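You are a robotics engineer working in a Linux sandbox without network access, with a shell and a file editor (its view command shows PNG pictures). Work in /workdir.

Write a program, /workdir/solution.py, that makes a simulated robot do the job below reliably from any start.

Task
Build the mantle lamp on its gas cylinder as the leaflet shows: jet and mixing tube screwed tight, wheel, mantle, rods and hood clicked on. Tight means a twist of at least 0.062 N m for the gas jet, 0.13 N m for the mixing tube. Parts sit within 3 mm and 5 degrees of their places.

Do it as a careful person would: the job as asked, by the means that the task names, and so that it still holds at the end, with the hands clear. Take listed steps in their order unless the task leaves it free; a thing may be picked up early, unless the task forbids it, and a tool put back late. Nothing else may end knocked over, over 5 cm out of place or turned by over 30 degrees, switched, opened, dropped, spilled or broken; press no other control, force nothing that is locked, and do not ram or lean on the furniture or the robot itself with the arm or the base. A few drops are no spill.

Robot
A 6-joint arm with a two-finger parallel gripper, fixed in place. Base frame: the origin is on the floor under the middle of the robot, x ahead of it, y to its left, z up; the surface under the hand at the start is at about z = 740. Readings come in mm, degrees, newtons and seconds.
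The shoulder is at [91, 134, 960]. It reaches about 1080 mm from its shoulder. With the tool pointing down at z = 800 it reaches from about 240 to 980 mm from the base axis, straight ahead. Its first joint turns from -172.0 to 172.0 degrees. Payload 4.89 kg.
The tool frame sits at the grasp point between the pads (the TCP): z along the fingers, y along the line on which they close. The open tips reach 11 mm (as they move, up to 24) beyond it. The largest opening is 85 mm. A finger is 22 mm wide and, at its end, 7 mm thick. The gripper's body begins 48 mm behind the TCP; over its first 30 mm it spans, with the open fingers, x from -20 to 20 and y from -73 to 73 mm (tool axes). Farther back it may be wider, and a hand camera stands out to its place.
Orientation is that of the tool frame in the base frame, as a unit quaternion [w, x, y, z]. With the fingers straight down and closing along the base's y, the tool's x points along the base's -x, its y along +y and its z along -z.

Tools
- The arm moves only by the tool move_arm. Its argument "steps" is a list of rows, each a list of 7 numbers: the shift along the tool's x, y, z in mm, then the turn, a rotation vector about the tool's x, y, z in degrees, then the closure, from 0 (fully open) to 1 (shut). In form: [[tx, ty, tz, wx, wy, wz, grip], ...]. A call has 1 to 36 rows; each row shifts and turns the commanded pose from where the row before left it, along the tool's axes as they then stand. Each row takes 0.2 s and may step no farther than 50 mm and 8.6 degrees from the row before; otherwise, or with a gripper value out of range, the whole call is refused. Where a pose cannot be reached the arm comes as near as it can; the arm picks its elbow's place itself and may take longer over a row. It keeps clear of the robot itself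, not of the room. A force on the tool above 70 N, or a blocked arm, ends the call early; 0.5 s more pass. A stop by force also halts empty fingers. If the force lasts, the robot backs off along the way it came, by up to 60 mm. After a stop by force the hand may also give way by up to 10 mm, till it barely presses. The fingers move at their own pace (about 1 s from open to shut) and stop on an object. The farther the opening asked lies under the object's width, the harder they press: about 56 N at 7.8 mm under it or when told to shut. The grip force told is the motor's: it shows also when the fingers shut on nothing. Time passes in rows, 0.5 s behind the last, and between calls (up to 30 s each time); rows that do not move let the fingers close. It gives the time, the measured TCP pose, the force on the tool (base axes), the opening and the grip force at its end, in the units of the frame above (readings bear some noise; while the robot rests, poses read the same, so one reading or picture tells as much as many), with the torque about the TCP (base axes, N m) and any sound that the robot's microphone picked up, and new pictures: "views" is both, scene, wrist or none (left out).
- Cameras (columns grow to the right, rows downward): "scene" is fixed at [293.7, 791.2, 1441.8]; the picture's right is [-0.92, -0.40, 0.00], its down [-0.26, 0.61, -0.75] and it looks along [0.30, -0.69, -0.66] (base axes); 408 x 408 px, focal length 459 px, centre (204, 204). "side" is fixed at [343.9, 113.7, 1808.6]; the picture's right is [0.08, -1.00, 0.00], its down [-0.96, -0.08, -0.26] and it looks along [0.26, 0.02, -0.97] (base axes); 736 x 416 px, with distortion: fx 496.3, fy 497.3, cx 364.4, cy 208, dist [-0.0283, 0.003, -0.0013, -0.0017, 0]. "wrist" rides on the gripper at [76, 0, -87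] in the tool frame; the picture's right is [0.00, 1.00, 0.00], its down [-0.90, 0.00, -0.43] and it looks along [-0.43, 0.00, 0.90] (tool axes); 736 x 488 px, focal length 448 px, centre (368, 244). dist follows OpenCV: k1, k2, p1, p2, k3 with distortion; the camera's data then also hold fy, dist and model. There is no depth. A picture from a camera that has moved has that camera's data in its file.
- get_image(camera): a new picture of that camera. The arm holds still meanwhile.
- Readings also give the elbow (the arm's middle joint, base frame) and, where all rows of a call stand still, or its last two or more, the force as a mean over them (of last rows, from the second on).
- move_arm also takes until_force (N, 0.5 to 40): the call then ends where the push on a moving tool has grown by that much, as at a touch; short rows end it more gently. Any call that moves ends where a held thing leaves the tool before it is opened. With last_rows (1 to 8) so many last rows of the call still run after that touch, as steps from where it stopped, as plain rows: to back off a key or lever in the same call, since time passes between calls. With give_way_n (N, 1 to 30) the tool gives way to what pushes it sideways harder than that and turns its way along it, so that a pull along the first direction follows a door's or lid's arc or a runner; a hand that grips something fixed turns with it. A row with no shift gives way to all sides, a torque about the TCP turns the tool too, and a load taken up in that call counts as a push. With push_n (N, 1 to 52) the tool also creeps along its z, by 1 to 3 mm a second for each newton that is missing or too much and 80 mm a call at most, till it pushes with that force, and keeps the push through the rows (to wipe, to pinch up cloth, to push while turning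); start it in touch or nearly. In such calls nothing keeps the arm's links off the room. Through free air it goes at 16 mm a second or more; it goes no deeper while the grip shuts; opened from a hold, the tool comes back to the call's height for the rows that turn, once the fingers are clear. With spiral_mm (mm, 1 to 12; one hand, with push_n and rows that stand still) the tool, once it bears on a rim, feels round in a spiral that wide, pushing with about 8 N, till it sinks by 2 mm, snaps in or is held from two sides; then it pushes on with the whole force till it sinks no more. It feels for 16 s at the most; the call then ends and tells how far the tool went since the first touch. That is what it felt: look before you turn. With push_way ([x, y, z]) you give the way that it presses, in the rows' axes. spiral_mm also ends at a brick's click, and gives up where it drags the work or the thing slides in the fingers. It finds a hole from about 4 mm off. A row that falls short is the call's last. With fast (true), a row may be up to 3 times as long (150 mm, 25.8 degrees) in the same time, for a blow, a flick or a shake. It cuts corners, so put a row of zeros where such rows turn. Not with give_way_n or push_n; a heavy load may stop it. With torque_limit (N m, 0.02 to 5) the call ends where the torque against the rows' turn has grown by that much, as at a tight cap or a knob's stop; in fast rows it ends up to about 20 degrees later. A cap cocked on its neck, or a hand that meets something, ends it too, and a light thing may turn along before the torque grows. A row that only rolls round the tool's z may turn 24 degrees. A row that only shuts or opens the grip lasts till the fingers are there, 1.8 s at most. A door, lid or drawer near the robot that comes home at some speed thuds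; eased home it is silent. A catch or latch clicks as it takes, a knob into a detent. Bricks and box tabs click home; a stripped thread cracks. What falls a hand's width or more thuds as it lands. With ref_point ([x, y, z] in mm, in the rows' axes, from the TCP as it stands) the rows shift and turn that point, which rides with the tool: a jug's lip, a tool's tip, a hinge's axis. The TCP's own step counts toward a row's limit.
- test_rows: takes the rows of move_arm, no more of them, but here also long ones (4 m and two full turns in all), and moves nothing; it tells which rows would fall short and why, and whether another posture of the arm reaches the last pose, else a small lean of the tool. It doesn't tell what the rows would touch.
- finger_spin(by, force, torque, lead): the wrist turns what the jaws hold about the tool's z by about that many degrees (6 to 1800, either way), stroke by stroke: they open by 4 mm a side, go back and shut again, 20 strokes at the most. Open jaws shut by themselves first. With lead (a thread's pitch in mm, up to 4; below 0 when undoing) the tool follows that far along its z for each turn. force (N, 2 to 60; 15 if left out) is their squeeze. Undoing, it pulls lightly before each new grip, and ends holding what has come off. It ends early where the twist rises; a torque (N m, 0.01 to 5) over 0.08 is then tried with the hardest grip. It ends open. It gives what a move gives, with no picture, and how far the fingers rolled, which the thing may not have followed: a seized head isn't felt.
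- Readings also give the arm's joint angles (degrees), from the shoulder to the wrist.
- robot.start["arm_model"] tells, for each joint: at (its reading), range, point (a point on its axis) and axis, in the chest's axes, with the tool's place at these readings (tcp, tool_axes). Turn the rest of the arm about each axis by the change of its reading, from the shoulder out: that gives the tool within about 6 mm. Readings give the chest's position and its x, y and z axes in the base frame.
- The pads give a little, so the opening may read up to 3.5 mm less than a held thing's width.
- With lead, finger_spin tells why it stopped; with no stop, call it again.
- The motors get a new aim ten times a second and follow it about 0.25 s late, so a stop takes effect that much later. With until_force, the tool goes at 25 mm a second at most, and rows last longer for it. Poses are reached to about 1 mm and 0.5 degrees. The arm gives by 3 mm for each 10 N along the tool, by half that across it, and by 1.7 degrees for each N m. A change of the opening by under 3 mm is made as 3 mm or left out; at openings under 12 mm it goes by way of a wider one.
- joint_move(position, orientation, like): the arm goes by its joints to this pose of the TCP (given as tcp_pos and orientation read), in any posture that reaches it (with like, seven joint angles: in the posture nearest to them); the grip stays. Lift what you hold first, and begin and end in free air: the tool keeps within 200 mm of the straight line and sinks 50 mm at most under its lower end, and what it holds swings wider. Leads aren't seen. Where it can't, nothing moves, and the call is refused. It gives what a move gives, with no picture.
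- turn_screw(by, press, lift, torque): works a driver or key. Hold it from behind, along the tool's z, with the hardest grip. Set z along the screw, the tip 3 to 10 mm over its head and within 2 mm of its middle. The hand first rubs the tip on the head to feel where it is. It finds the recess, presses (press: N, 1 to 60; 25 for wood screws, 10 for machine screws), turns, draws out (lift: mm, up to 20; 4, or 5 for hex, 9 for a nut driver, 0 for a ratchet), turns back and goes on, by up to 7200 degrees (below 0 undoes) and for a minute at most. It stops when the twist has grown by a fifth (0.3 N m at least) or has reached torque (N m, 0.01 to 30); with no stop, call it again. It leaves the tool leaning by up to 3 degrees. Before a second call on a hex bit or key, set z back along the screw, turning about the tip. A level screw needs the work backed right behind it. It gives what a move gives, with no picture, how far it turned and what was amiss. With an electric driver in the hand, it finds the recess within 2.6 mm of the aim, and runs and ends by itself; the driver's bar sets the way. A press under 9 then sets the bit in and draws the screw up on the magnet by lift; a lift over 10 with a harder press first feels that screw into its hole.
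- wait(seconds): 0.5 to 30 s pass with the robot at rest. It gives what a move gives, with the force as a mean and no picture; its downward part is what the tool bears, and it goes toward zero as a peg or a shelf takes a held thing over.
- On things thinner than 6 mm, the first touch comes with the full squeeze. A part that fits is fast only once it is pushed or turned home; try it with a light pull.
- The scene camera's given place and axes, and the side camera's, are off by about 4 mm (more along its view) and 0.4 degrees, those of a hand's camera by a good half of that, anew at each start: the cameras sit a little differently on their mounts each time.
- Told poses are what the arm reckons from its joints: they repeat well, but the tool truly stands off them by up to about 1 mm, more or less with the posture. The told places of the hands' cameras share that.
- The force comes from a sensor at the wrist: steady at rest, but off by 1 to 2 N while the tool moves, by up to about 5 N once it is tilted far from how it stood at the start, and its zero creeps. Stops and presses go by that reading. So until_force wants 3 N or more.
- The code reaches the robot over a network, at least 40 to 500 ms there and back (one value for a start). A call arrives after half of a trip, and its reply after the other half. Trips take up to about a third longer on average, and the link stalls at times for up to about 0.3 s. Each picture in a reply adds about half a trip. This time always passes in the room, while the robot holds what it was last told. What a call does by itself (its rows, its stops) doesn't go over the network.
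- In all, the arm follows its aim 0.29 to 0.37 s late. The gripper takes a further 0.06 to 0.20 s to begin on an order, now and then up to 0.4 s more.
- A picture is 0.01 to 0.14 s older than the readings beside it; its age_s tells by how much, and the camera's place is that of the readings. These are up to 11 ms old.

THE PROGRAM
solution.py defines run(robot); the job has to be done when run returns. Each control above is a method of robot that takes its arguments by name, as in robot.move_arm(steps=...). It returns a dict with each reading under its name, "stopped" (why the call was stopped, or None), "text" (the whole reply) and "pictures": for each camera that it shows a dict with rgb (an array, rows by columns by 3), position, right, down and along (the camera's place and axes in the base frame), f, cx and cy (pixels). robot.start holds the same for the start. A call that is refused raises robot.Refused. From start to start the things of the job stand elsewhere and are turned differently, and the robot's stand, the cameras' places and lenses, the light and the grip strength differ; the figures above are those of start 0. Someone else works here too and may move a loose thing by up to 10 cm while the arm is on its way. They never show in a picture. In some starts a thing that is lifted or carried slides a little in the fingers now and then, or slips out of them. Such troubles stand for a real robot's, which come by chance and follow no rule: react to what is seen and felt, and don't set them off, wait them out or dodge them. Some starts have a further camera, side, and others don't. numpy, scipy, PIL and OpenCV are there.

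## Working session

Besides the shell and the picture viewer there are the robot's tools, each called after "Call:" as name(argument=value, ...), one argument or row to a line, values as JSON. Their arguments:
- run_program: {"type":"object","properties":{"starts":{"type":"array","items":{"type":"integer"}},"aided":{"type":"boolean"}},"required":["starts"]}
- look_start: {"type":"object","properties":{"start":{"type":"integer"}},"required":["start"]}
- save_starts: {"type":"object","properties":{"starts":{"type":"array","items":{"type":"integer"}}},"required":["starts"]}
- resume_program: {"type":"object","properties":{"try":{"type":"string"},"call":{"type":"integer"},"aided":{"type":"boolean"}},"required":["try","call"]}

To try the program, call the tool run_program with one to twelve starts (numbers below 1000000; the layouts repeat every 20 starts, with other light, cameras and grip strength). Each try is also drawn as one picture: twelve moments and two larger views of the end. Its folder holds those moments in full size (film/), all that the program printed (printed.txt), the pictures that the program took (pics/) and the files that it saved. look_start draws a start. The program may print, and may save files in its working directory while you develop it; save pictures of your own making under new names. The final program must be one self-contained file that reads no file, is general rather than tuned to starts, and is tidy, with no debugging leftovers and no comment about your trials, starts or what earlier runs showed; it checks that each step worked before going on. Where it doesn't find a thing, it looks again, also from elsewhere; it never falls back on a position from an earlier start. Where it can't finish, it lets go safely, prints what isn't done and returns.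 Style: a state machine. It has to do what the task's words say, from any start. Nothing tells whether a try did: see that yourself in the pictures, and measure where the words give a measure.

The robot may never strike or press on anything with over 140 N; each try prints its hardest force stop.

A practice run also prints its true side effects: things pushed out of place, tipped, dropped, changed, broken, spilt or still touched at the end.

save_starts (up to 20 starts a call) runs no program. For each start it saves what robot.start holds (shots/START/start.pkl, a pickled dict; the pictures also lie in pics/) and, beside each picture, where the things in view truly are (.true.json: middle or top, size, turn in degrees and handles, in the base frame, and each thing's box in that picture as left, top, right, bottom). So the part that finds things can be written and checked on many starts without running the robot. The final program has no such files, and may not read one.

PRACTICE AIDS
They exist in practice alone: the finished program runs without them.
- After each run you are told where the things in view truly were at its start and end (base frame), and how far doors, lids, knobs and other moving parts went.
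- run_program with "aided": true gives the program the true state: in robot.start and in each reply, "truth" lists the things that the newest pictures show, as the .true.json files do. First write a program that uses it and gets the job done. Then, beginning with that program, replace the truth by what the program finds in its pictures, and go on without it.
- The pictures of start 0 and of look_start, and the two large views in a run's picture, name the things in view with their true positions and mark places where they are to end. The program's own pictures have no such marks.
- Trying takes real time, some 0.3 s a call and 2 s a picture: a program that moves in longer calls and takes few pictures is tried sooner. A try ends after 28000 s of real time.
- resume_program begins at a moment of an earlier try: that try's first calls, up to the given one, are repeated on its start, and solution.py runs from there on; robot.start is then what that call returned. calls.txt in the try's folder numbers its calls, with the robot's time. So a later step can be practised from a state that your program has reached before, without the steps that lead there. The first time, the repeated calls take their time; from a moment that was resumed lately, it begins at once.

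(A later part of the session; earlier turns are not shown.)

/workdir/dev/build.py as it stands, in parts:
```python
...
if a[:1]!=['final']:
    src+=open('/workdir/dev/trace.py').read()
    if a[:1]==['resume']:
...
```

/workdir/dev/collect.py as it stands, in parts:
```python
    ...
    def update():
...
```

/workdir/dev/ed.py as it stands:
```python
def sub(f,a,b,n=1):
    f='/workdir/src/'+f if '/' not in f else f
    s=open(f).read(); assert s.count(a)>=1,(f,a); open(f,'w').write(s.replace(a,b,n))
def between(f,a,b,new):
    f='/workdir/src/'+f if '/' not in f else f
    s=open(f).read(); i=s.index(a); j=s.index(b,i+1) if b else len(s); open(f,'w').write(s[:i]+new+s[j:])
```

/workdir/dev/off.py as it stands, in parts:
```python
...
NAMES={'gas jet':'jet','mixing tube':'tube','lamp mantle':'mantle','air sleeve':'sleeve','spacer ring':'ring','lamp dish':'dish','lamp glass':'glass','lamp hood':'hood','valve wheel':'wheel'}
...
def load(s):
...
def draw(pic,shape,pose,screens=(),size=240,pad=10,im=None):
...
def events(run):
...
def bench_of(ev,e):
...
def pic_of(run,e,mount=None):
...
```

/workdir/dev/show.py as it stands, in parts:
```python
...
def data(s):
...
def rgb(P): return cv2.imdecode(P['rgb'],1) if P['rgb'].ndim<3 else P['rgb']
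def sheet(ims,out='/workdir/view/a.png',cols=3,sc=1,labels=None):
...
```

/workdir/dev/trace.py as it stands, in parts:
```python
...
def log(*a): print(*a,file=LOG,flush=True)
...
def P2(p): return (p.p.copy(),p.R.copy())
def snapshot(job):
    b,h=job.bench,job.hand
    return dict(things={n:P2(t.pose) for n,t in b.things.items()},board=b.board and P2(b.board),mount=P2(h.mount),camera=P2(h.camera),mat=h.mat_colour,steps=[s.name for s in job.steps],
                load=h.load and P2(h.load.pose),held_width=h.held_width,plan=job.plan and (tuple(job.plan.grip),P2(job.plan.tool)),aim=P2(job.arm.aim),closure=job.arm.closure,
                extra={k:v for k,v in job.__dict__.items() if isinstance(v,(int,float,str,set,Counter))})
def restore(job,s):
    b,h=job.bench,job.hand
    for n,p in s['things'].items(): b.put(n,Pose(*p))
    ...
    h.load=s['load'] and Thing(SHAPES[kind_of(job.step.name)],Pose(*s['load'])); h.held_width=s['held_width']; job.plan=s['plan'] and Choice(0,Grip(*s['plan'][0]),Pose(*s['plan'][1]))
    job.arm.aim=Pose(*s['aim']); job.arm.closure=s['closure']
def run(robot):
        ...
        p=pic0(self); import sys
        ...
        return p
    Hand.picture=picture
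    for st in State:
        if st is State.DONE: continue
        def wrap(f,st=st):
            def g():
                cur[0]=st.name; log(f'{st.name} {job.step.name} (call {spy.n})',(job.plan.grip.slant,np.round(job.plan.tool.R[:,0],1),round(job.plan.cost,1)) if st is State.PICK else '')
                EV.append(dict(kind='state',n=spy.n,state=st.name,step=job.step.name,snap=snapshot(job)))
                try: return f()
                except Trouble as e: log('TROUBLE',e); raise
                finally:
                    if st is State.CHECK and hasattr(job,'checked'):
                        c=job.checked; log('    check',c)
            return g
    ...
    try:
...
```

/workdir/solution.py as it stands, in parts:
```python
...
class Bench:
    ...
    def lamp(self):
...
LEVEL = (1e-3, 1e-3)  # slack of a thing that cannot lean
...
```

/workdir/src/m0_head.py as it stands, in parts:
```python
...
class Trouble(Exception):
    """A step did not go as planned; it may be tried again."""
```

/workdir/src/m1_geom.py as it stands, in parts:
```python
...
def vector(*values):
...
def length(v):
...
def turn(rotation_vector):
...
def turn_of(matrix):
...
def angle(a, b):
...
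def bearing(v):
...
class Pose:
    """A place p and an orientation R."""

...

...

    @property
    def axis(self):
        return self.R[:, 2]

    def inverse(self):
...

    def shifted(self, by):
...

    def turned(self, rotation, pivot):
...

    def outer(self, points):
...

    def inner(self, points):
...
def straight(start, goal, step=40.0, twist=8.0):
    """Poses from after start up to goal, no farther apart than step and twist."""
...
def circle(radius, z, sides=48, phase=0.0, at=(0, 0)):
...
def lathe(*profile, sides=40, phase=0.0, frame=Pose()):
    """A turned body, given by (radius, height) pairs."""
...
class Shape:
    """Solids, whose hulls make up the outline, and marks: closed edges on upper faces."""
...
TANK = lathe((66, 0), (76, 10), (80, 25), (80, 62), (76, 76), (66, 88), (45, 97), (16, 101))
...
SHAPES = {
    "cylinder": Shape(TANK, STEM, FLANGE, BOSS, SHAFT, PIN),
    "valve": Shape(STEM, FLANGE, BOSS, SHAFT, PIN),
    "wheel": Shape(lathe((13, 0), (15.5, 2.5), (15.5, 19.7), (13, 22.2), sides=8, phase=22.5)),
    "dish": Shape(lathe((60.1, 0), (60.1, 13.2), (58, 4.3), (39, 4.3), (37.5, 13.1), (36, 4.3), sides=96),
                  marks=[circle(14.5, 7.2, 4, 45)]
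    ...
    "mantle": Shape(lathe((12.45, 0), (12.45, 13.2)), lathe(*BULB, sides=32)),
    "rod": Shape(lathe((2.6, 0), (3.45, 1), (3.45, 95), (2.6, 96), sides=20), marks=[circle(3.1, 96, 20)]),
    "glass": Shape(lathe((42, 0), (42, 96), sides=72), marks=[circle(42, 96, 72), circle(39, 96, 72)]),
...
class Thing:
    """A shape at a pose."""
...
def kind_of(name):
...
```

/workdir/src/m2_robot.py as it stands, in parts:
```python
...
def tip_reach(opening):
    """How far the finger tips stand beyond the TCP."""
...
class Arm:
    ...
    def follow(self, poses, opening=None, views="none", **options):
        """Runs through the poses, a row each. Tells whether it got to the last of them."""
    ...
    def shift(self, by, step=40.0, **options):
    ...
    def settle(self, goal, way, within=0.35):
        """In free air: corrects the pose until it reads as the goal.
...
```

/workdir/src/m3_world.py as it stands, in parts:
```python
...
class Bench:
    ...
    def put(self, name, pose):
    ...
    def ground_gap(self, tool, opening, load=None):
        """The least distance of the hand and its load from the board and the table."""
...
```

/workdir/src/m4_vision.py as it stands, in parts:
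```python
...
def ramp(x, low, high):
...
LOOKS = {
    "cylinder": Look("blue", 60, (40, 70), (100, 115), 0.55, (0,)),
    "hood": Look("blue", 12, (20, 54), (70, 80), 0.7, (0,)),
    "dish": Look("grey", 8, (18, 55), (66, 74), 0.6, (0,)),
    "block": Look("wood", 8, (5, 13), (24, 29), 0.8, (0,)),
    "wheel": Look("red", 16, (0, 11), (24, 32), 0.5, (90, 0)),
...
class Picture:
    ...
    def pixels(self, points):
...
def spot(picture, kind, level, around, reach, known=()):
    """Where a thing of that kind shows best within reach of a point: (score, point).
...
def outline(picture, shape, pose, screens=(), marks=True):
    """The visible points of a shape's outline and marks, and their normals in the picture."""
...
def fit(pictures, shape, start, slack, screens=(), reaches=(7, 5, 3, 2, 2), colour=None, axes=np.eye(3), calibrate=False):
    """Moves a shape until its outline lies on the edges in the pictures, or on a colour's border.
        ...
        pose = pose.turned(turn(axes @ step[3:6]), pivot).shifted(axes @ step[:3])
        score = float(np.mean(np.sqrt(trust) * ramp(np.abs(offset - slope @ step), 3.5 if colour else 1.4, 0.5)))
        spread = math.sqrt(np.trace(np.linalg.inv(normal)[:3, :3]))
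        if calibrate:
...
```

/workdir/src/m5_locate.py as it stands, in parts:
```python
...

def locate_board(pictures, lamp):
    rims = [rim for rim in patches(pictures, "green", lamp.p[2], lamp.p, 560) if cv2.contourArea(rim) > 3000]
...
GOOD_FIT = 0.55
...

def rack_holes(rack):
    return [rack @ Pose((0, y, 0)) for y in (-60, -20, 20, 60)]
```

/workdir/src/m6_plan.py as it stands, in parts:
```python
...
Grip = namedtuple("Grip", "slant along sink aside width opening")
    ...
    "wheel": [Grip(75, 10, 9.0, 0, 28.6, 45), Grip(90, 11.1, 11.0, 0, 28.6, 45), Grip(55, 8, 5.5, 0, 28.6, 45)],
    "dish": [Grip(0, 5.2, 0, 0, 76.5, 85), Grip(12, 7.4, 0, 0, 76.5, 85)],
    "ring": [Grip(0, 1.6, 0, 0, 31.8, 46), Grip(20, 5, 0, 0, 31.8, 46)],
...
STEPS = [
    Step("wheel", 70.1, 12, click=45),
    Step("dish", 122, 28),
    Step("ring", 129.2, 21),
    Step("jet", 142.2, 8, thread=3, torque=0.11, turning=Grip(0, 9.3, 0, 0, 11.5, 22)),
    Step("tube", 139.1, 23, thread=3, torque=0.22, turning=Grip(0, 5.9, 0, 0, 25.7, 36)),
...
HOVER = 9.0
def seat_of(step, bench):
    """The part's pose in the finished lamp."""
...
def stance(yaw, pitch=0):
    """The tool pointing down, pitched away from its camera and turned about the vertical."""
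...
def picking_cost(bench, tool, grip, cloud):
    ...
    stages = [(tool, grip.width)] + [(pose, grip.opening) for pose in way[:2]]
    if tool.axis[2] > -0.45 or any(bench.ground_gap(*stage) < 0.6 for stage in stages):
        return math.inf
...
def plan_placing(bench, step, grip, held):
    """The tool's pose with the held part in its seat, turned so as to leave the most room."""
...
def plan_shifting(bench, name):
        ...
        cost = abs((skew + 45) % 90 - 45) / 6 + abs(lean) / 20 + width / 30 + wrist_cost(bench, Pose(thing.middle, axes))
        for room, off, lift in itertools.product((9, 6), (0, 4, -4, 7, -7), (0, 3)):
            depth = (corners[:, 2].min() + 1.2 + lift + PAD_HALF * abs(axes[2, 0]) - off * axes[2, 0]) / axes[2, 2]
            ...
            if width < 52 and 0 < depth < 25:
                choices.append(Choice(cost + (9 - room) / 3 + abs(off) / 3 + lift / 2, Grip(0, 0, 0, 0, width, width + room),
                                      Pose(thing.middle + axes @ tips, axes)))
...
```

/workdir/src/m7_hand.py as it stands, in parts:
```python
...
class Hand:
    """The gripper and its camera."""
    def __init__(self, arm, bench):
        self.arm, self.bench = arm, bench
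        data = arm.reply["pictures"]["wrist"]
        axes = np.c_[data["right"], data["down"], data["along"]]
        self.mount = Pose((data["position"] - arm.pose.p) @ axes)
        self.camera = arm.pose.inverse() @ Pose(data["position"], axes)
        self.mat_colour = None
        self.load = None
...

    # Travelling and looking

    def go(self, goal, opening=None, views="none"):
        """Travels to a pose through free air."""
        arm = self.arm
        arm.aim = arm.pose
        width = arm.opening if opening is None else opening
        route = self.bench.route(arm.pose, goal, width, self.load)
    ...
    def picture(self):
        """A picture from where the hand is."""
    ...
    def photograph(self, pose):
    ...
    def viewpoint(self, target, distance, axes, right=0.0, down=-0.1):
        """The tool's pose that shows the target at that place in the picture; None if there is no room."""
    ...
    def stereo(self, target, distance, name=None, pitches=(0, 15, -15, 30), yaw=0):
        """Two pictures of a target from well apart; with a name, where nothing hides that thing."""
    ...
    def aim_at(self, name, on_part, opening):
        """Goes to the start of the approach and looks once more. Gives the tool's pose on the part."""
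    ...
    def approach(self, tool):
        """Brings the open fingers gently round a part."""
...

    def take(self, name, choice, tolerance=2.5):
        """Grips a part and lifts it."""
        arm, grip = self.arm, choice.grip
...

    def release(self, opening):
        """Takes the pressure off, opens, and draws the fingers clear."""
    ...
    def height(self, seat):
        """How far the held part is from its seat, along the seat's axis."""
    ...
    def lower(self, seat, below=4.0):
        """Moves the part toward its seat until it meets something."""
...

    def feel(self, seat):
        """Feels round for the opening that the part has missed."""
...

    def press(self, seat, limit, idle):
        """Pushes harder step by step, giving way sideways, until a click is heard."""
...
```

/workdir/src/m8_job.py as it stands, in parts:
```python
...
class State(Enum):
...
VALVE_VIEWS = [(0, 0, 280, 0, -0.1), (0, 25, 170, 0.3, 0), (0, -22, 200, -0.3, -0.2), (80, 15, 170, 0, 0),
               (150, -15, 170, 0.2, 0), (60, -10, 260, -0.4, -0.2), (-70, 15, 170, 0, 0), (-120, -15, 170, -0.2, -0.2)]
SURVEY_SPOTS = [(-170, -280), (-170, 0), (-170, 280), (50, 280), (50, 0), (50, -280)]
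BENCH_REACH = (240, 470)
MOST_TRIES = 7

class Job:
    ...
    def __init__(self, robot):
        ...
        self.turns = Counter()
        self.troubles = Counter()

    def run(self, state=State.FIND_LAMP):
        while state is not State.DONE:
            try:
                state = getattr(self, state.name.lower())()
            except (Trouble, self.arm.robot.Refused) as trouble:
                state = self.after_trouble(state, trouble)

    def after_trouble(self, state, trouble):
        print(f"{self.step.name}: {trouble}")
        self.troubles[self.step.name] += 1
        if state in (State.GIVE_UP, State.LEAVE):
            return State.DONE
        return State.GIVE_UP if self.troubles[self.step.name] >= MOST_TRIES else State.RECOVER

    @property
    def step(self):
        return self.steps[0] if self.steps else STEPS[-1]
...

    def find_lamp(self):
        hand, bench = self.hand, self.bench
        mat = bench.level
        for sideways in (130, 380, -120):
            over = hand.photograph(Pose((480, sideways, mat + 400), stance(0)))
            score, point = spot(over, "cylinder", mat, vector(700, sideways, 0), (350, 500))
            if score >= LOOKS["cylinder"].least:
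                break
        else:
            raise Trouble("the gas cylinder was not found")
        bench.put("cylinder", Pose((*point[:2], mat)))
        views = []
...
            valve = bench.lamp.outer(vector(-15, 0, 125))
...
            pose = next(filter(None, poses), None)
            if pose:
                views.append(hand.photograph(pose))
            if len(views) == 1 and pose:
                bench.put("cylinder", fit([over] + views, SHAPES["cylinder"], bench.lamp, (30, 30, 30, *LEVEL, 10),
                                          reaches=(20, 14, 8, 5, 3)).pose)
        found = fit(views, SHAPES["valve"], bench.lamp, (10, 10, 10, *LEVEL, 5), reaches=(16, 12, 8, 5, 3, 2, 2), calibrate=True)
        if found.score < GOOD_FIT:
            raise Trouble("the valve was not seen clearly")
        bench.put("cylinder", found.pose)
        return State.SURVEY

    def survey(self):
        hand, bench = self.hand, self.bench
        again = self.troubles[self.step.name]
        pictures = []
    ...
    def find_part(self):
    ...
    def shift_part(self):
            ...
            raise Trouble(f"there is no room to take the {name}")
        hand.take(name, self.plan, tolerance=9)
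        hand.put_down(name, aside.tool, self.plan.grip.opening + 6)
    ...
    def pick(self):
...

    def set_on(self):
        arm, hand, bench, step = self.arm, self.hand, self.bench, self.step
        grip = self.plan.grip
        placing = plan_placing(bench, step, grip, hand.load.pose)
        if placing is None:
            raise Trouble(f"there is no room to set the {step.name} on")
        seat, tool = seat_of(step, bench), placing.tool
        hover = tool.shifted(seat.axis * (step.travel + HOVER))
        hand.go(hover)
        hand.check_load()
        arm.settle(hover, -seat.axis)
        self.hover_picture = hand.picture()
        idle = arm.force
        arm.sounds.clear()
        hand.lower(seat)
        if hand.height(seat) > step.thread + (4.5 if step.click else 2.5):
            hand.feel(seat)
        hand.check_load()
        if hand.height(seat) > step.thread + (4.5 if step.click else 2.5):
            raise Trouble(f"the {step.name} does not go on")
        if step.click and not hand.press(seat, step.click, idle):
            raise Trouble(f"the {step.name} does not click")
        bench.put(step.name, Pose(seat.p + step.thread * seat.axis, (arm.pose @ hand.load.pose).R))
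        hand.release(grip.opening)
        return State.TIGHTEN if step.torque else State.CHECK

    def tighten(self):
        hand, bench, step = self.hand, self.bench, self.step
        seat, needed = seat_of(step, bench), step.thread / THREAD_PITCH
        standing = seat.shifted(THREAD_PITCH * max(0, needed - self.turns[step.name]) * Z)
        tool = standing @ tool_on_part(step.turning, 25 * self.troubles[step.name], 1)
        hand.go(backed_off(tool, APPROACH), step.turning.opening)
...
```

View /workdir/view/a.png

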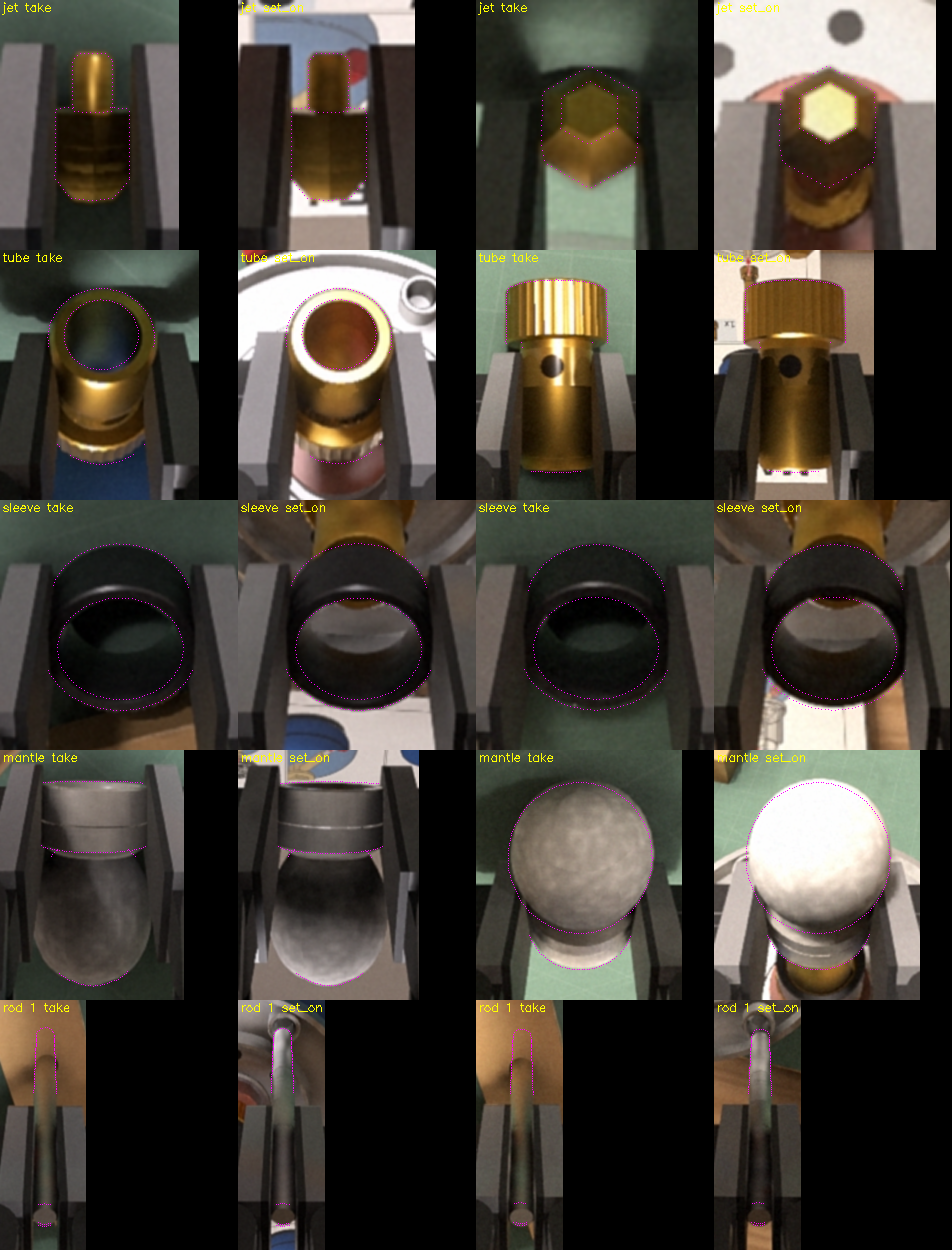

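```bash
cd /workdir/dev; python - <<'E'
from ed import *
f='m4_vision.py'
sub(f,'''        score = float(np.mean(np.sqrt(trust) * ramp(np.abs(offset - slope @ step), 3.5 if colour else 1.4, 0.5)))
''','''        support = np.sqrt(trust) * ramp(np.abs(offset - slope @ step), 3.5 if colour else 1.4, 0.5)
        score = float(np.average(support, weights=np.linalg.norm(slope[:, :3] * slack[:3], axis=1)))
''')
sub('m5_locate.py','def rack_holes(','''def locate_in_hand(picture, shape, held):
    """A held part's pose in the tool frame: as it was, unless the picture shows that it has slid."""
    pads = (tip_reach(picture.opening) - 6) * Z
    results = []
    for x, z, tilt in itertools.product((0, -3, 3), (0, -3, 3), (0, -6, 6)):
        start = picture.tool @ held.turned(turn(tilt * Y), pads).shifted(vector(x, 0, z))
        found = fit([picture], shape, start, (0.15, 0.05, 0.15, 0.05, 0.4, 0.05), (), (8, 5, 3, 2), axes=picture.tool.R)
        pose = picture.tool.inverse() @ found.pose
        slide = math.hypot(length(pose.outer(held.inner(pads)) - pads), angle(pose.axis, held.axis) / 2)
        results.append((found.score - 0.035 * slide, slide, pose))
    _, slide, pose = max(results, key=lambda entry: entry[0])
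    return pose if slide > 1.5 else held


def rack_holes(''')
E
cat > inhand.py <<'E'
from off import *
import sys
rng=np.random.default_rng(0)
C='/workdir/dev/cache/inhand.pkl'
rows={}; T=time.time(); cnt=Counter()
for d in sorted(sum((glob.glob(f'/workdir/runs/{p}*') for p in sys.argv[1:]),[])):
    run=d.split('/')[-1]; ev=events(run)
    for e in ev:
        if e['kind']!='pic' or not e['snap']['load'] or e['state']!='SET_ON' or e['step'] in('rod 2','rod 3'): continue
        k=kind_of(e['step']); held=Pose(*e['snap']['load']); pic=pic_of(run,e); sh=SHAPES[k]; pads=(tip_reach(pic.opening)-6)*Z
        def err(p): d=held.inner(p.p); return length(d[:2]),abs(d[2]),angle(p.axis,held.axis)
        r=locate_in_hand(pic,sh,held)
        if r is not held: print(run,e['step'],e['n'],'slid',r.outer(sh.middle)-held.outer(sh.middle),round(turn_of(r.R@held.R.T)[1],1)); continue
        for i in range(2):
            a=rng.uniform(0,6.28); m=rng.uniform(2,4.5); b=held.shifted(m*vector(math.cos(a),0,math.sin(a))) if i==0 else held.turned(turn(rng.choice([-1,1])*rng.uniform(3,7)*Y),pads)
            rows.setdefault((k,i),[]).append((*err(b),*err(locate_in_hand(pic,sh,b))))
for k,v in sorted(rows.items()):
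    v=np.array(v); print(k,len(v),'before',v[:,:3].mean(0).round(1),'after',v[:,3:].mean(0).round(1),'max',v[:,3:].max(0).round(1))
print(time.time()-T)
E
python inhand.py 022_start{0,2,5,6,7,8,9,10} 018
```

```text
018_start3 mantle 232 slid [-1.26 -0.    1.97] 0.2
022_start2 jet 151 slid [-3.05  0.   -0.03] 0.0
022_start2 rod 1 295 slid [ 0.1   0.04 -2.95] 0.2
022_start2 hood 385 slid [-0.09  0.06  3.63] 0.0
022_start2 hood 411 slid [-0.39  0.06  3.19] -0.3
022_start5 tube 158 slid [ 0.63  0.05 -1.9 ] -6.0
022_start6 rod 0 253 slid [-2.94  0.05  3.02] 0.3
022_start7 mantle 177 slid [-1.37  0.    1.87] 0.2
022_start7 glass 297 slid [-1.26 -0.15  0.37] 0.3
022_start8 rod 1 235 slid [-2.97 -0.    2.98] 0.5
022_start9 ring 97 slid [ 0.06  0.01 -2.8 ] 0.3
('dish', 0) 12 before [1.8 2.2 0. ] after [0.2 0.6 0.2] max [0.8 1.2 0.6]
('dish', 1) 12 before [1.1 0.1 5.5] after [0.3 0.5 0.5] max [0.6 0.8 3.3]
('glass', 0) 9 before [1.8 2.4 0. ] after [0.5 0.6 0.2] max [1.2 1.4 0.5]
('glass', 1) 9 before [6.5 0.3 4.8] after [1.  0.5 0.7] max [2.6 0.7 1.5]
('hood', 0) 9 before [2.4 2.3 0. ] after [0.3 0.5 0.5] max [0.7 2.1 1.2]
('hood', 1) 9 before [2.7 0.1 5. ] after [0.3 0.3 0.3] max [0.5 0.8 0.8]
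('jet', 0) 11 before [2.2 2.1 0. ] after [1.8 1.2 1.6] max [3.7 3.5 6. ]
('jet', 1) 11 before [0.9 0.5 4.8] after [0.5 0.2 2.4] max [1.3 0.5 4.4]
('mantle', 0) 8 before [2.  2.5 0. ] after [1.1 0.4 1.2] max [2.7 0.7 6.1]
('mantle', 1) 8 before [0.5 0.1 5.4] after [0.7 0.2 2.2] max [4.1 0.7 6.6]
('ring', 0) 11 before [2.4 1.7 0. ] after [0.5 0.7 0.7] max [1.5 1.8 5.4]
('ring', 1) 11 before [0.8 0.1 5. ] after [0.3 0.1 1.2] max [0.6 0.3 3.7]
('rod', 0) 17 before [2.  1.9 0. ] after [1.9 2.1 1.4] max [8.  5.2 6.7]
('rod', 1) 17 before [5.9 0.3 4.7] after [2.7 1.8 2.5] max [6.3 3.5 5.3]
('sleeve', 0) 10 before [1.9 2.2 0. ] after [0.7 0.8 0.2] max [1.9 2.8 0.4]
('sleeve', 1) 10 before [0.8 0.1 5.2] after [0.6 0.2 2.7] max [1.2 0.5 6.3]
('tube', 0) 9 before [1.7 2.2 0. ] after [0.8 1.  1.1] max [3.9 2.6 5.9]
('tube', 1) 9 before [2.2 0.3 4.9] after [0.9 0.2 1.8] max [2.4 0.5 5.1]
('wheel', 0) 12 before [2.2 1.9 0. ] after [1.  0.5 4.1] max [3.4 2.2 6.2]
('wheel', 1) 12 before [1.2 0.4 6. ] after [1.3 0.5 6. ] max [3.3 1.9 6.9]
74.99464845657349
```

```bash
cd /workdir/dev; python - <<'E'
from ed import *
between('m5_locate.py','def locate_in_hand(','def rack_holes(','''def locate_in_hand(picture, shape, held):
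    """A held part's pose in the tool frame: as it was, unless the picture shows that it has slid.

    Between the pads it can shift along the tool's x or z, or turn about its y.
    """
    pads = (tip_reach(picture.opening) - 6) * Z
    starts = [held] + [held.shifted(by * way) for by in (-5, -3, 3, 5) for way in (X, Z)]
    starts += [held.turned(turn(by * Y), pads) for by in (-9, -6, -3, 3, 6, 9)]
    results = []
    for start in starts:
        found = fit([picture], shape, picture.tool @ start, (0.12, 0.05, 0.12, 0.05, 0.4, 0.05), (), (6, 4, 3, 2),
                    axes=picture.tool.R)
        pose = picture.tool.inverse() @ found.pose
        slide = math.hypot(length(pose.outer(held.inner(pads)) - pads), angle(pose.axis, held.axis) / 2)
        results.append((found.score - 0.025 * slide, slide, pose))
    _, slide, pose = max(results, key=lambda entry: entry[0])
    return pose if slide > 1.4 else held


''')
sub('/workdir/dev/inhand.py','a=rng.uniform(0,6.28)','a=rng.choice(4)*math.pi/2+rng.normal()*0.15')
E
python inhand.py 022_start{0,2,5,6,7,8,9,10} 018
```

```text
018_start3 mantle 232 slid [-0.79 -0.    0.49] 3.1
022_start2 jet 151 slid [-3.04  0.   -0.03] 0.1
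022_start2 rod 1 295 slid [ 0.02  0.04 -3.  ] 0.4
022_start2 hood 385 slid [-0.04  0.05  3.48] -0.2
022_start2 hood 411 slid [-0.37  0.05  3.14] -0.3
022_start5 tube 158 slid [-0.4  -0.    0.04] -3.4
022_start7 glass 297 slid [-1.02 -0.17  0.31] 0.6
022_start9 ring 97 slid [ 0.08  0.02 -2.84] 0.3
('dish', 0) 12 before [2.2 1.7 0. ] after [0.2 0.5 0.2] max [0.6 0.8 0.6]
('dish', 1) 12 before [0.9 0.1 4.6] after [0.3 0.5 0.5] max [0.6 0.8 3.6]
('glass', 0) 9 before [1.5 2.  0. ] after [0.4 0.6 0.3] max [1.2 1.4 0.7]
('glass', 1) 9 before [7.8 0.4 5.7] after [0.5 0.5 0.3] max [0.7 1.  0.7]
('hood', 0) 9 before [2.9 0.9 0. ] after [0.4 0.7 1.1] max [0.7 1.9 5.4]
('hood', 1) 9 before [2.5 0.1 4.8] after [0.4 0.2 0.5] max [0.7 0.5 1.4]
('jet', 0) 11 before [2.1 1.7 0. ] after [1.2 0.7 0.1] max [4.  3.8 0.4]
('jet', 1) 11 before [0.9 0.5 4.9] after [0.5 0.2 2.3] max [1.6 0.5 5.2]
('mantle', 0) 9 before [2.7 1.7 0. ] after [0.5 0.4 0.5] max [2.5 1.1 1.4]
('mantle', 1) 9 before [0.5 0.1 5.6] after [0.2 0.1 1.2] max [0.3 0.4 2.8]
('ring', 0) 11 before [1.9 1.9 0. ] after [0.4 0.6 0.2] max [1.1 2.3 0.5]
('ring', 1) 11 before [0.8 0.1 5.4] after [0.2 0.1 0.9] max [0.7 0.3 3.3]
('rod', 0) 19 before [1.9 2.2 0. ] after [0.9 1.7 1. ] max [3.2 4.4 3.2]
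('rod', 1) 19 before [6.6 0.3 5.3] after [2.4 0.5 2.1] max [6.5 2.8 6.6]
('sleeve', 0) 10 before [1.7 1.9 0. ] after [0.7 1.  0.5] max [1.3 4.1 2.7]
('sleeve', 1) 10 before [0.8 0.1 5.3] after [0.3 0.2 1. ] max [0.8 0.5 3.7]
('tube', 0) 9 before [2.1 2.5 0. ] after [0.8 0.5 0.6] max [2.1 1.9 1.6]
('tube', 1) 9 before [2.3 0.3 5. ] after [0.7 0.2 1.5] max [1.7 0.4 4. ]
('wheel', 0) 12 before [2.8 1.1 0. ] after [0.6 0.4 0.6] max [2.6 1.4 5.9]
('wheel', 1) 12 before [1.1 0.3 5.4] after [0.8 0.2 3.7] max [1.5 0.3 6.9]
47.25759196281433
```

```bash
cd /workdir/dev; cat > t1.py <<'E'
from off import *
ims=[];lab=[]
for run,n in (('022_start2',295),('022_start6',253),('022_start8',235),('022_start7',None),('022_start9',None),('022_start0',None)):
    ev=events(run); e=[e for e in ev if e['kind']=='pic' and e['snap']['load'] and e['state']=='SET_ON' and (e['n']==n if n else e['step']=='rod 2')][0]
    pic=pic_of(run,e); P=pic.tool@Pose(*e['snap']['load']); pts=pic.pixels(outline(pic,SHAPES['rod'],P)[0])
    for z in (0,96):
        c=pic.pixels(P.outer(vector(0,0,z))).astype(int); r=26; im=cv2.resize(np.clip(pic.rgb[c[1]-r:c[1]+r,c[0]-r:c[0]+r],0,255).astype(np.uint8),None,fx=3.5,fy=3.5,interpolation=cv2.INTER_CUBIC)
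        for u in (pts-c+r+0.5)*3.5-0.5: cv2.circle(im,(int(round(u[0])),int(round(u[1]))),0,(255,0,255),-1)
        ims.append(im)
sheet(ims[::2]+ims[1::2],cols=6)
E
python t1.py
```

```text
(no output)
```

View /workdir/view/a.png

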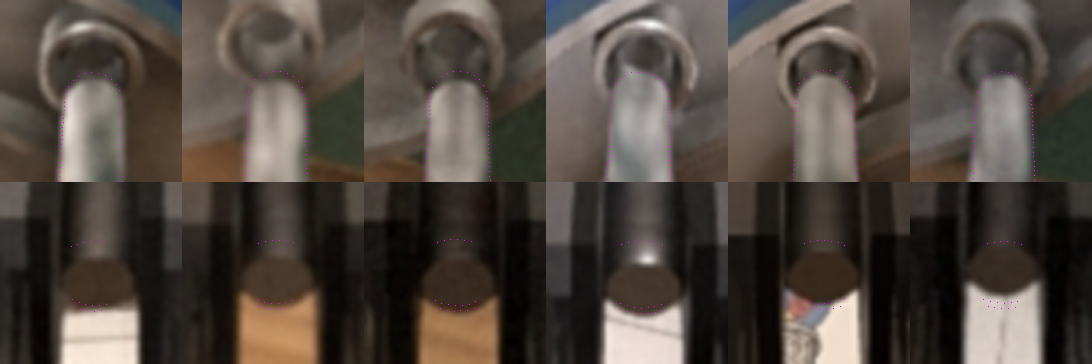

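```bash
cd /workdir/dev; python - <<'E'
from ed import *
sub('m1_geom.py','lathe((2.6, 0), (3.45, 1), (3.45, 95), (2.6, 96), sides=20), marks=[circle(3.1, 96, 20)]','lathe((2.3, 0.6), (3.45, 2.2), (3.45, 94.5), (2.45, 96.3), sides=20), marks=[circle(2.45, 96.3, 20)]')
sub('m4_vision.py','weights=np.linalg.norm(slope[:, :3] * slack[:3], axis=1)','weights=np.linalg.norm(slope[:, :6] * slack, axis=1)')
sub('m5_locate.py','(0.12, 0.05, 0.12, 0.05, 0.4, 0.05)','(0.12, 0.02, 0.12, 0.02, 0.5, 0.02)')
E
python inhand.py 022_start{0,2,5,6,7,8,9,10} 018 | grep -v "dish\|hood', \|ring', \|glass', "
```

```text
018_start3 mantle 232 slid [-0.79 -0.    0.48] 3.1
022_start2 jet 151 slid [-3.03  0.   -0.02] 0.1
022_start2 hood 385 slid [-0.06  0.01  4.63] -0.4
022_start2 hood 411 slid [-0.35  0.01  3.13] -0.3
022_start5 tube 158 slid [-0.41 -0.    0.03] -3.5
022_start7 glass 297 slid [-2.26 -0.01  0.44] -0.6
022_start9 ring 97 slid [ 0.09  0.   -2.84] 0.4
('jet', 0) 11 before [2.2 2.1 0. ] after [0.9 0.8 0.1] max [3.5 3.8 0.7]
('jet', 1) 11 before [0.9 0.5 5.1] after [0.6 0.2 2.2] max [1.6 0.5 5.2]
('mantle', 0) 9 before [2.7 2.1 0. ] after [0.6 0.8 0.6] max [2.5 4.6 2. ]
('mantle', 1) 9 before [0.5 0.1 5.6] after [0.3 0.1 1.8] max [0.7 0.4 6.5]
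('rod', 0) 20 before [2.2 1.7 0. ] after [1.9 2.1 1. ] max [5.2 4.7 3.8]
('rod', 1) 20 before [6.5 0.3 5.2] after [1.8 0.1 1.2] max [11.5  0.6  7.2]
('sleeve', 0) 10 before [0.8 2.7 0. ] after [0.3 1.  0.3] max [0.9 4.1 0.7]
('sleeve', 1) 10 before [0.7 0.  5. ] after [0.4 0.3 1.6] max [1.1 0.5 6.5]
('tube', 0) 9 before [2.1 2.2 0. ] after [0.8 0.6 1. ] max [3.9 1.5 4.7]
('tube', 1) 9 before [2.4 0.3 5.3] after [1.  0.3 2.1] max [3.1 0.7 6.7]
('wheel', 0) 12 before [2.2 1.8 0. ] after [0.6 0.5 0.6] max [2.6 1.4 5.9]
('wheel', 1) 12 before [0.9 0.3 4.7] after [0.8 0.2 3.7] max [1.5 0.3 6.9]
40.15153741836548
```

```bash
cd /workdir; ls -l --time-style=full-iso runs/022_*/printed.txt runs/021*/printed.txt runs/022_start0/solution.py | cut -c30-100; cat > dev/t1.py <<'E'
from off import *
run='022_start1'; ev=events(run); es=[e for e in ev if e['kind']=='pic'][:9]
mount=Pose(*es[0]['snap']['mount']); pics=[pic_of(run,e,mount) for e in es]; b=bench_of(ev,es[-1]); print([e['n'] for e in es],b.lamp.p)
n=next(k for k in range(1,9) if length(pics[k].tool.p-pics[0].tool.p)<5) if len(pics)>8 and any(length(p.tool.p-pics[0].tool.p)<5 for p in pics[1:]) else 9
views=pics[1:n]; b=bench_of(ev,es[n-1]); print(n,b.lamp.p)
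f=fit(views,SHAPES['valve'],b.lamp,(10,10,10,*LEVEL,5),reaches=(16,12,8,5,3,2,2),calibrate=True); print(f.score,f.pose.p,mount.p,turn_of(mount.R))
sheet([draw(p,SHAPES['valve'],f.pose,size=240) for p in views],cols=4)
E
cd dev; python t1.py
```

```text
8 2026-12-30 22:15:28.569369697 +0000 runs/021_start14/printed.txt
5 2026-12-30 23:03:13.436505550 +0000 runs/022_start0/printed.txt
7 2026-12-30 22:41:36.839406151 +0000 runs/022_start0/solution.py
7 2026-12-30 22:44:11.985819940 +0000 runs/022_start1/printed.txt
5 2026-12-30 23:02:25.364503522 +0000 runs/022_start10/printed.txt
5 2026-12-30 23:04:33.316508919 +0000 runs/022_start2/printed.txt
0 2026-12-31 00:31:17.456728421 +0000 runs/022_start4/printed.txt
6 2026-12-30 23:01:46.776501894 +0000 runs/022_start5/printed.txt
6 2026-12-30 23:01:47.928501943 +0000 runs/022_start6/printed.txt
5 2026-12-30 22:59:59.856497385 +0000 runs/022_start7/printed.txt
5 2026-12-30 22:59:44.700496746 +0000 runs/022_start8/printed.txt
0 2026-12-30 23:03:01.412505042 +0000 runs/022_start9/printed.txt
[1, 2, 3, 4, 5, 6, 7, 8, 9] [819.14 264.81 764.38]
9 [819.14 264.81 764.38]
0.2597469007215089 [823.4  266.98 760.87] [  -0.16  -31.94 -117.13] [ 0.35 -0.1  -0.38]
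```

```bash
cd /workdir/dev; cat > t1.py <<'E'
from off import *
run='022_start1'; ev=events(run); es=[e for e in ev if e['kind']=='pic'][:9]
mount=Pose(*es[0]['snap']['mount']); pics=[pic_of(run,e,mount) for e in es]
print(spot(pics[0],'cylinder',751,vector(700,130,0),(350,500)))
ims=[]
for p,e in zip(pics[:2],es[1:3]):
    im=np.clip(p.rgb,0,255).astype(np.uint8)
    for pose,c in ((bench_of(ev,es[1]).lamp,(255,255,0)),(bench_of(ev,es[2]).lamp,(255,0,255))):
        for u in p.pixels(outline(p,SHAPES['cylinder'],pose)[0]): cv2.circle(im,(int(u[0]),int(u[1])),1,c,-1)
    ims.append(im)
sheet(ims,cols=2,sc=0.8)
E
python t1.py
```

```text
(0.8488861918449402, array([815.65, 256.72, 811.  ]))
```

View /workdir/view/a.png

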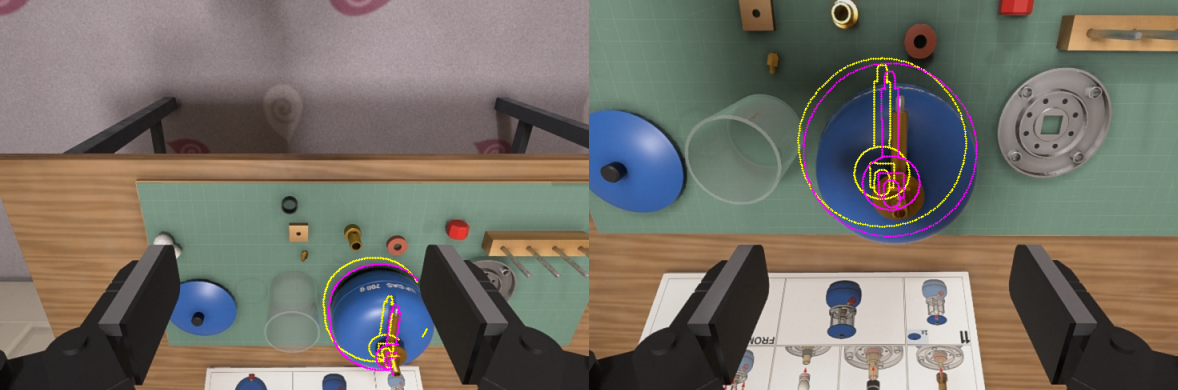

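```bash
cd /workdir/dev; python - <<'E'
from ed import *
sub('m1_geom.py','''    "valve": Shape(''','''    "tank": Shape(TANK),
    "valve": Shape(''')
sub('m5_locate.py','def locate_board(','''def locate_cylinder(pictures, rough):
    """The cylinder's pose: its place from its colour, its turn from its spindle."""
    _, point = spot(pictures[-1], "cylinder", rough.p[2], rough.p, 90)
    tank = fit(pictures, SHAPES["tank"], Pose((*point[:2], rough.p[2])), (30, 30, 30, *LEVEL, 1e-3), (), (24, 16, 8, 5), "blue").pose
    fits = [fit(pictures, SHAPES["cylinder"], tank @ Pose(R=turn(yaw * Z)), (5, 5, 10, *LEVEL, 10), (), (12, 8, 5, 3))
            for yaw in range(0, 360, 10)]
    return max(fits, key=lambda found: found.score).pose


def locate_board(''')
f='m6_plan.py'
sub(f,'Grip(0, 5.2, 0, 0, 76.5, 85), Grip(12, 7.4, 0, 0, 76.5, 85)','Grip(0, 5.0, 0, 0, 76.5, 85), Grip(6, 5.6, 0, 0, 76.5, 85), Grip(12, 6.4, 0, 0, 76.5, 85)')
sub(f,'bench.ground_gap(*stage) < 0.6','bench.ground_gap(*stage) < -0.6')
sub(f,'(0, 4, -4, 7, -7), (0, 3))','(0, 4, -4, 7, -7), (0, 1.5, 3))')
sub(f,'abs(off) / 3 + lift / 2','abs(off) / 3 + lift')
f='m7_hand.py'
between(f,'        data = arm.reply["pictures"]["wrist"]','        self.mat_colour = None','''        data = arm.reply["pictures"]["wrist"]
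        self.camera = arm.pose.inverse() @ Pose(data["position"], np.c_[data["right"], data["down"], data["along"]])
        self.mount = None
''')
sub(f,'''    # Travelling and looking

''','''    # Travelling and looking

    def reset_mount(self):
        """Takes the camera to sit where the robot says, until a fit tells it better."""
        self.mount = Pose(self.camera.p @ self.camera.R)

''')
between(f,'    def take(','    def release(','''    def take(self, name, choice, tolerance=0.12):
        """Grips a part, gently at first, and lifts it."""
        arm, grip = self.arm, choice.grip
        on_part = self.bench.things[name].pose.inverse() @ choice.tool
        tool, part = self.aim_at(name, on_part, grip.opening)
        self.approach(tool)
        held = arm.pose.inverse() @ part
        arm.grip(0)
        if arm.opening < 1.5 or abs(arm.opening - grip.width + 0.7) > max(2.5, tolerance * grip.width):
            self.release(grip.opening)
            raise Trouble(f"the fingers did not close on the {name} as they should")
        nominal = on_part.inverse()
        held = Pose((held.p[0], nominal.p[1], held.p[2]), nominal.R)
        self.load, self.held_width = Thing(self.bench.things.pop(name).shape, held), arm.opening
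        self.taken_at = arm.pose
        arm.shift(40 * Z, step=10)
        self.check_load()

    def check_load(self):
        """Makes sure that the part is still between the fingers as it was taken."""
        arm = self.arm
        if self.load and (arm.opening < self.held_width - 2 or "left the tool" in str(arm.reply["stopped"])):
            arm.follow([arm.aim] * 6)
            if arm.opening < 1.5:
                self.load = None
                raise Trouble("the part slipped out of the fingers")
            self.held_width = arm.opening
            raise Trouble("the part turned in the fingers")

    def has_load_slid(self):
        """Looks at the held part, and corrects its pose if it has slid."""
        held = locate_in_hand(self.picture(), self.load.shape, self.load.pose)
        slid = held is not self.load.pose
        self.load = Thing(self.load.shape, held)
        return slid

''')
sub(f,'"""Grips a part, gently at first, and lifts it."""','"""Grips a part and lifts it."""')
between(f,'    def feel(','    def press(','''    def feel(self, seat, radius):
        """Feels round for the opening that the part has missed."""
        arm = self.arm
        arm.follow([arm.aim] * 3, push_n=8, spiral_mm=radius, push_way=(-seat.axis @ arm.aim.R).tolist())
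        arm.aim = arm.pose

''')
f='m8_job.py'
between(f,'    def run(self','    @property\n    def step(','''    def run(self, state=State.FIND_LAMP):
        while state is not State.DONE:
            self.visits[state, self.step] += 1
            if self.visits[state, self.step] > MOST_VISITS:
                state = State.GIVE_UP
            try:
                state = getattr(self, state.name.lower())()
            except (Trouble, self.arm.robot.Refused) as trouble:
                print(f"{self.step.name}: {trouble}")
                state = State.DONE if state in (State.GIVE_UP, State.LEAVE) else State.RECOVER

    def earlier(self, state):
        """How often the state has been entered before, in this step."""
        return self.visits[state, self.step] - 1

''')
sub(f,'self.troubles = Counter()','self.visits = Counter()')
sub(f,'MOST_TRIES = 7','MOST_VISITS = 14  # of one state in one step')
sub(f,'again = self.troubles[self.step.name]','again = self.earlier(State.SURVEY)')
sub(f,'25 * self.troubles[step.name]','25 * self.earlier(State.TIGHTEN)')
sub(f,'hand.take(name, self.plan, tolerance=9)','hand.take(name, self.plan, tolerance=0.3)')
between(f,'    def find_lamp(','    def survey(','''    def find_lamp(self):
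        """Finds the cylinder, then measures its valve and the camera's mount from all sides."""
        hand, bench = self.hand, self.bench
        hand.reset_mount()
        for x, y in np.roll(OVERVIEWS, -self.earlier(State.FIND_LAMP), axis=0):
            over = hand.photograph(Pose((x, y, bench.level + 400), stance(0)))
            score, point = spot(over, "cylinder", bench.level, vector(x + 160, y, 0), (350, 500))
            if score >= LOOKS["cylinder"].least:
                break
        else:
            raise Trouble("the gas cylinder was not found")
        bench.put("cylinder", Pose((*point[:2], bench.level)))
        views = []
        for yaw, pitch, distance, right, down in VALVE_VIEWS:
            valve = bench.lamp.outer(vector(-15, 0, 125))
            poses = (hand.viewpoint(valve, distance + farther, stance(yaw, pitch), right, down) for farther in (0, 40, 80, 130))
            pose = next(filter(None, poses), None)
            if pose:
                views.append(hand.photograph(pose))
            if pose and len(views) == 1:
                bench.put("cylinder", locate_cylinder([over] + views, bench.lamp))
        found = fit(views, SHAPES["valve"], bench.lamp, (10, 10, 10, *LEVEL, 5), reaches=(16, 12, 8, 5, 3, 2, 2), calibrate=True)
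        if found.score < GOOD_FIT:
            raise Trouble("the valve was not seen clearly")
        bench.put("cylinder", found.pose)
        return State.SURVEY

''')
sub(f,'SURVEY_SPOTS =','OVERVIEWS = [(550, 130), (550, 380), (550, -120), (420, 200)]\nSURVEY_SPOTS =')
between(f,'    def set_on(','    def tighten(','''    def set_on(self):
        """Carries the part over its seat, lowers it by feel, presses it home if it clicks, and lets go."""
        arm, hand, bench, step = self.arm, self.hand, self.bench, self.step
        seat, grip = seat_of(step, bench), self.plan.grip
        for look in (True, True, False):
            placing = plan_placing(bench, step, grip, hand.load.pose)
            if placing is None:
                raise Trouble(f"there is no room to set the {step.name} on")
            hover = placing.tool.shifted(seat.axis * (step.travel + HOVER))
            hand.go(hover, views="wrist")
            hand.check_load()
            if not (look and hand.has_load_slid()):
                break
        arm.settle(hover, -seat.axis)
        idle = arm.force
        arm.sounds.clear()
        hand.lower(seat)
        stands_proud = step.thread + 2.5 * bool(step.click)
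        if hand.height(seat) > stands_proud + 1.7:
            hand.feel(seat, 4 + 2 * min(self.earlier(State.SET_ON), 2))
        hand.check_load()
        if hand.height(seat) > stands_proud + min(4.5, (step.travel - step.thread) / 2):
            raise Trouble(f"the {step.name} does not go on")
        if step.click and not hand.press(seat, step.click, idle):
            raise Trouble(f"the {step.name} does not click")
        bench.put(step.name, Pose(seat.p + step.thread * seat.axis, (arm.pose @ hand.load.pose).R))
        hand.release(grip.opening)
        return State.TIGHTEN if step.torque else State.CHECK

''')
# trace: heights, slides
t='/workdir/dev/trace.py'
sub(t,"    Hand.picture=picture\n","""    Hand.picture=picture
    def logged(name):
        f0=getattr(Hand,name)
        def f(self,*a,**k):
            old=self.load; r=f0(self,*a,**k)
            if name=='has_load_slid':
                if r: log('    SLID',self.load.middle-old.middle,round(turn_of(self.load.pose.R@old.pose.R.T)[1],1))
            elif self.load: log(f'    after {name} h={self.height(a[0]):.1f}')
            return r
        setattr(Hand,name,f)
    for n_ in('lower','feel','press','has_load_slid'): logged(n_)
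""")
sub(t,"extra={k:v for k,v in job.__dict__.items() if isinstance(v,(int,float,str,set,Counter))})","turns=dict(job.turns),taken=h.taken_at and P2(h.taken_at))")
sub(t,"mount=P2(h.mount)","mount=h.mount and P2(h.mount)")
sub(t,"job.arm.closure=s['closure']","job.arm.closure=s['closure']; job.turns.update(s.get('turns',{})); h.taken_at=s.get('taken') and Pose(*s['taken'])")
E
cat > t1.py <<'E'
from off import *
for s in (0,1,2,5,6,7,8,9,10):
    run=f'022_start{s}'; ev=events(run); es=[e for e in ev if e['kind']=='pic'][:2]
    mount=Pose(*es[0]['snap']['mount']); pics=[pic_of(run,e,mount) for e in es]; t=time.time(); p=locate_cylinder(pics,bench_of(ev,es[1]).lamp); print(s,p.p,round(bearing(p.R[:,0]),1),round(time.time()-t,1),end=' | ')
E
python t1.py
cat > h1.py <<'E'
def HOOK(job):
    a,hand,bench=job.arm,job.hand,job.bench
    job.find_lamp(); job.survey(); rng=np.random.default_rng(int(bench.lamp.p.sum()*100))
    def truth(k): return [(np.round(t['centre']).tolist(),t['tilt']) for t in a.reply['truth'] if NAMES.get(t['name'])==k]
    for name in ('rod 0','rod 3','wheel','tube','sleeve','mantle','ring','hood','glass','rod 1'):
        job.steps=[s for s in STEPS if s.name==name]+[s for s in STEPS if s.name!=name]; k=kind_of(name)
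        try:
            st=job.find_part()
            if st is State.FIND_PART: st=job.find_part()
            if st is not State.PICK: continue
            p0=bench.things[name]; job.pick(); goal=a.pose.shifted(vector(*rng.uniform(-15,15,2),rng.uniform(0,70)))
            a.follow(straight(a.pose,goal,15)+straight(goal,goal.shifted(vector(10,-20,40)),10),job.plan.grip.width+12); hand.load=None
            a.follow([a.aim]*8,views='wrist'); hand.stereo(p0.middle,260); print(name,p0.middle.round(),'->',truth(k),a.sounds[-1:]); a.sounds.clear()
        except Trouble as e: print(name,e)
    job.steps=[s for s in STEPS]
    try: job.survey()
    except Trouble: pass
E
python build.py h1.py
```

```text
0 [690.95 173.35 746.21] 0.4 1.5 | 1 [838.99 271.15 746.82] -0.2 1.3 | 2 [689.93 269.33 750.97] -0.0 1.4 | 5 [786.99  68.06 753.67] 0.0 1.4 | 6 [792.99 222.31 753.57] 0.3 1.4 | 7 [640.15 122.94 755.81] 0.2 1.5 | 8 [788.73 220.27 752.43] -0.1 1.4 | 9 [792.56 122.26 750.44] 0.3 1.4 | 10 [688.81 170.55 750.36] 0.3 1.5 | 1757 lines
```

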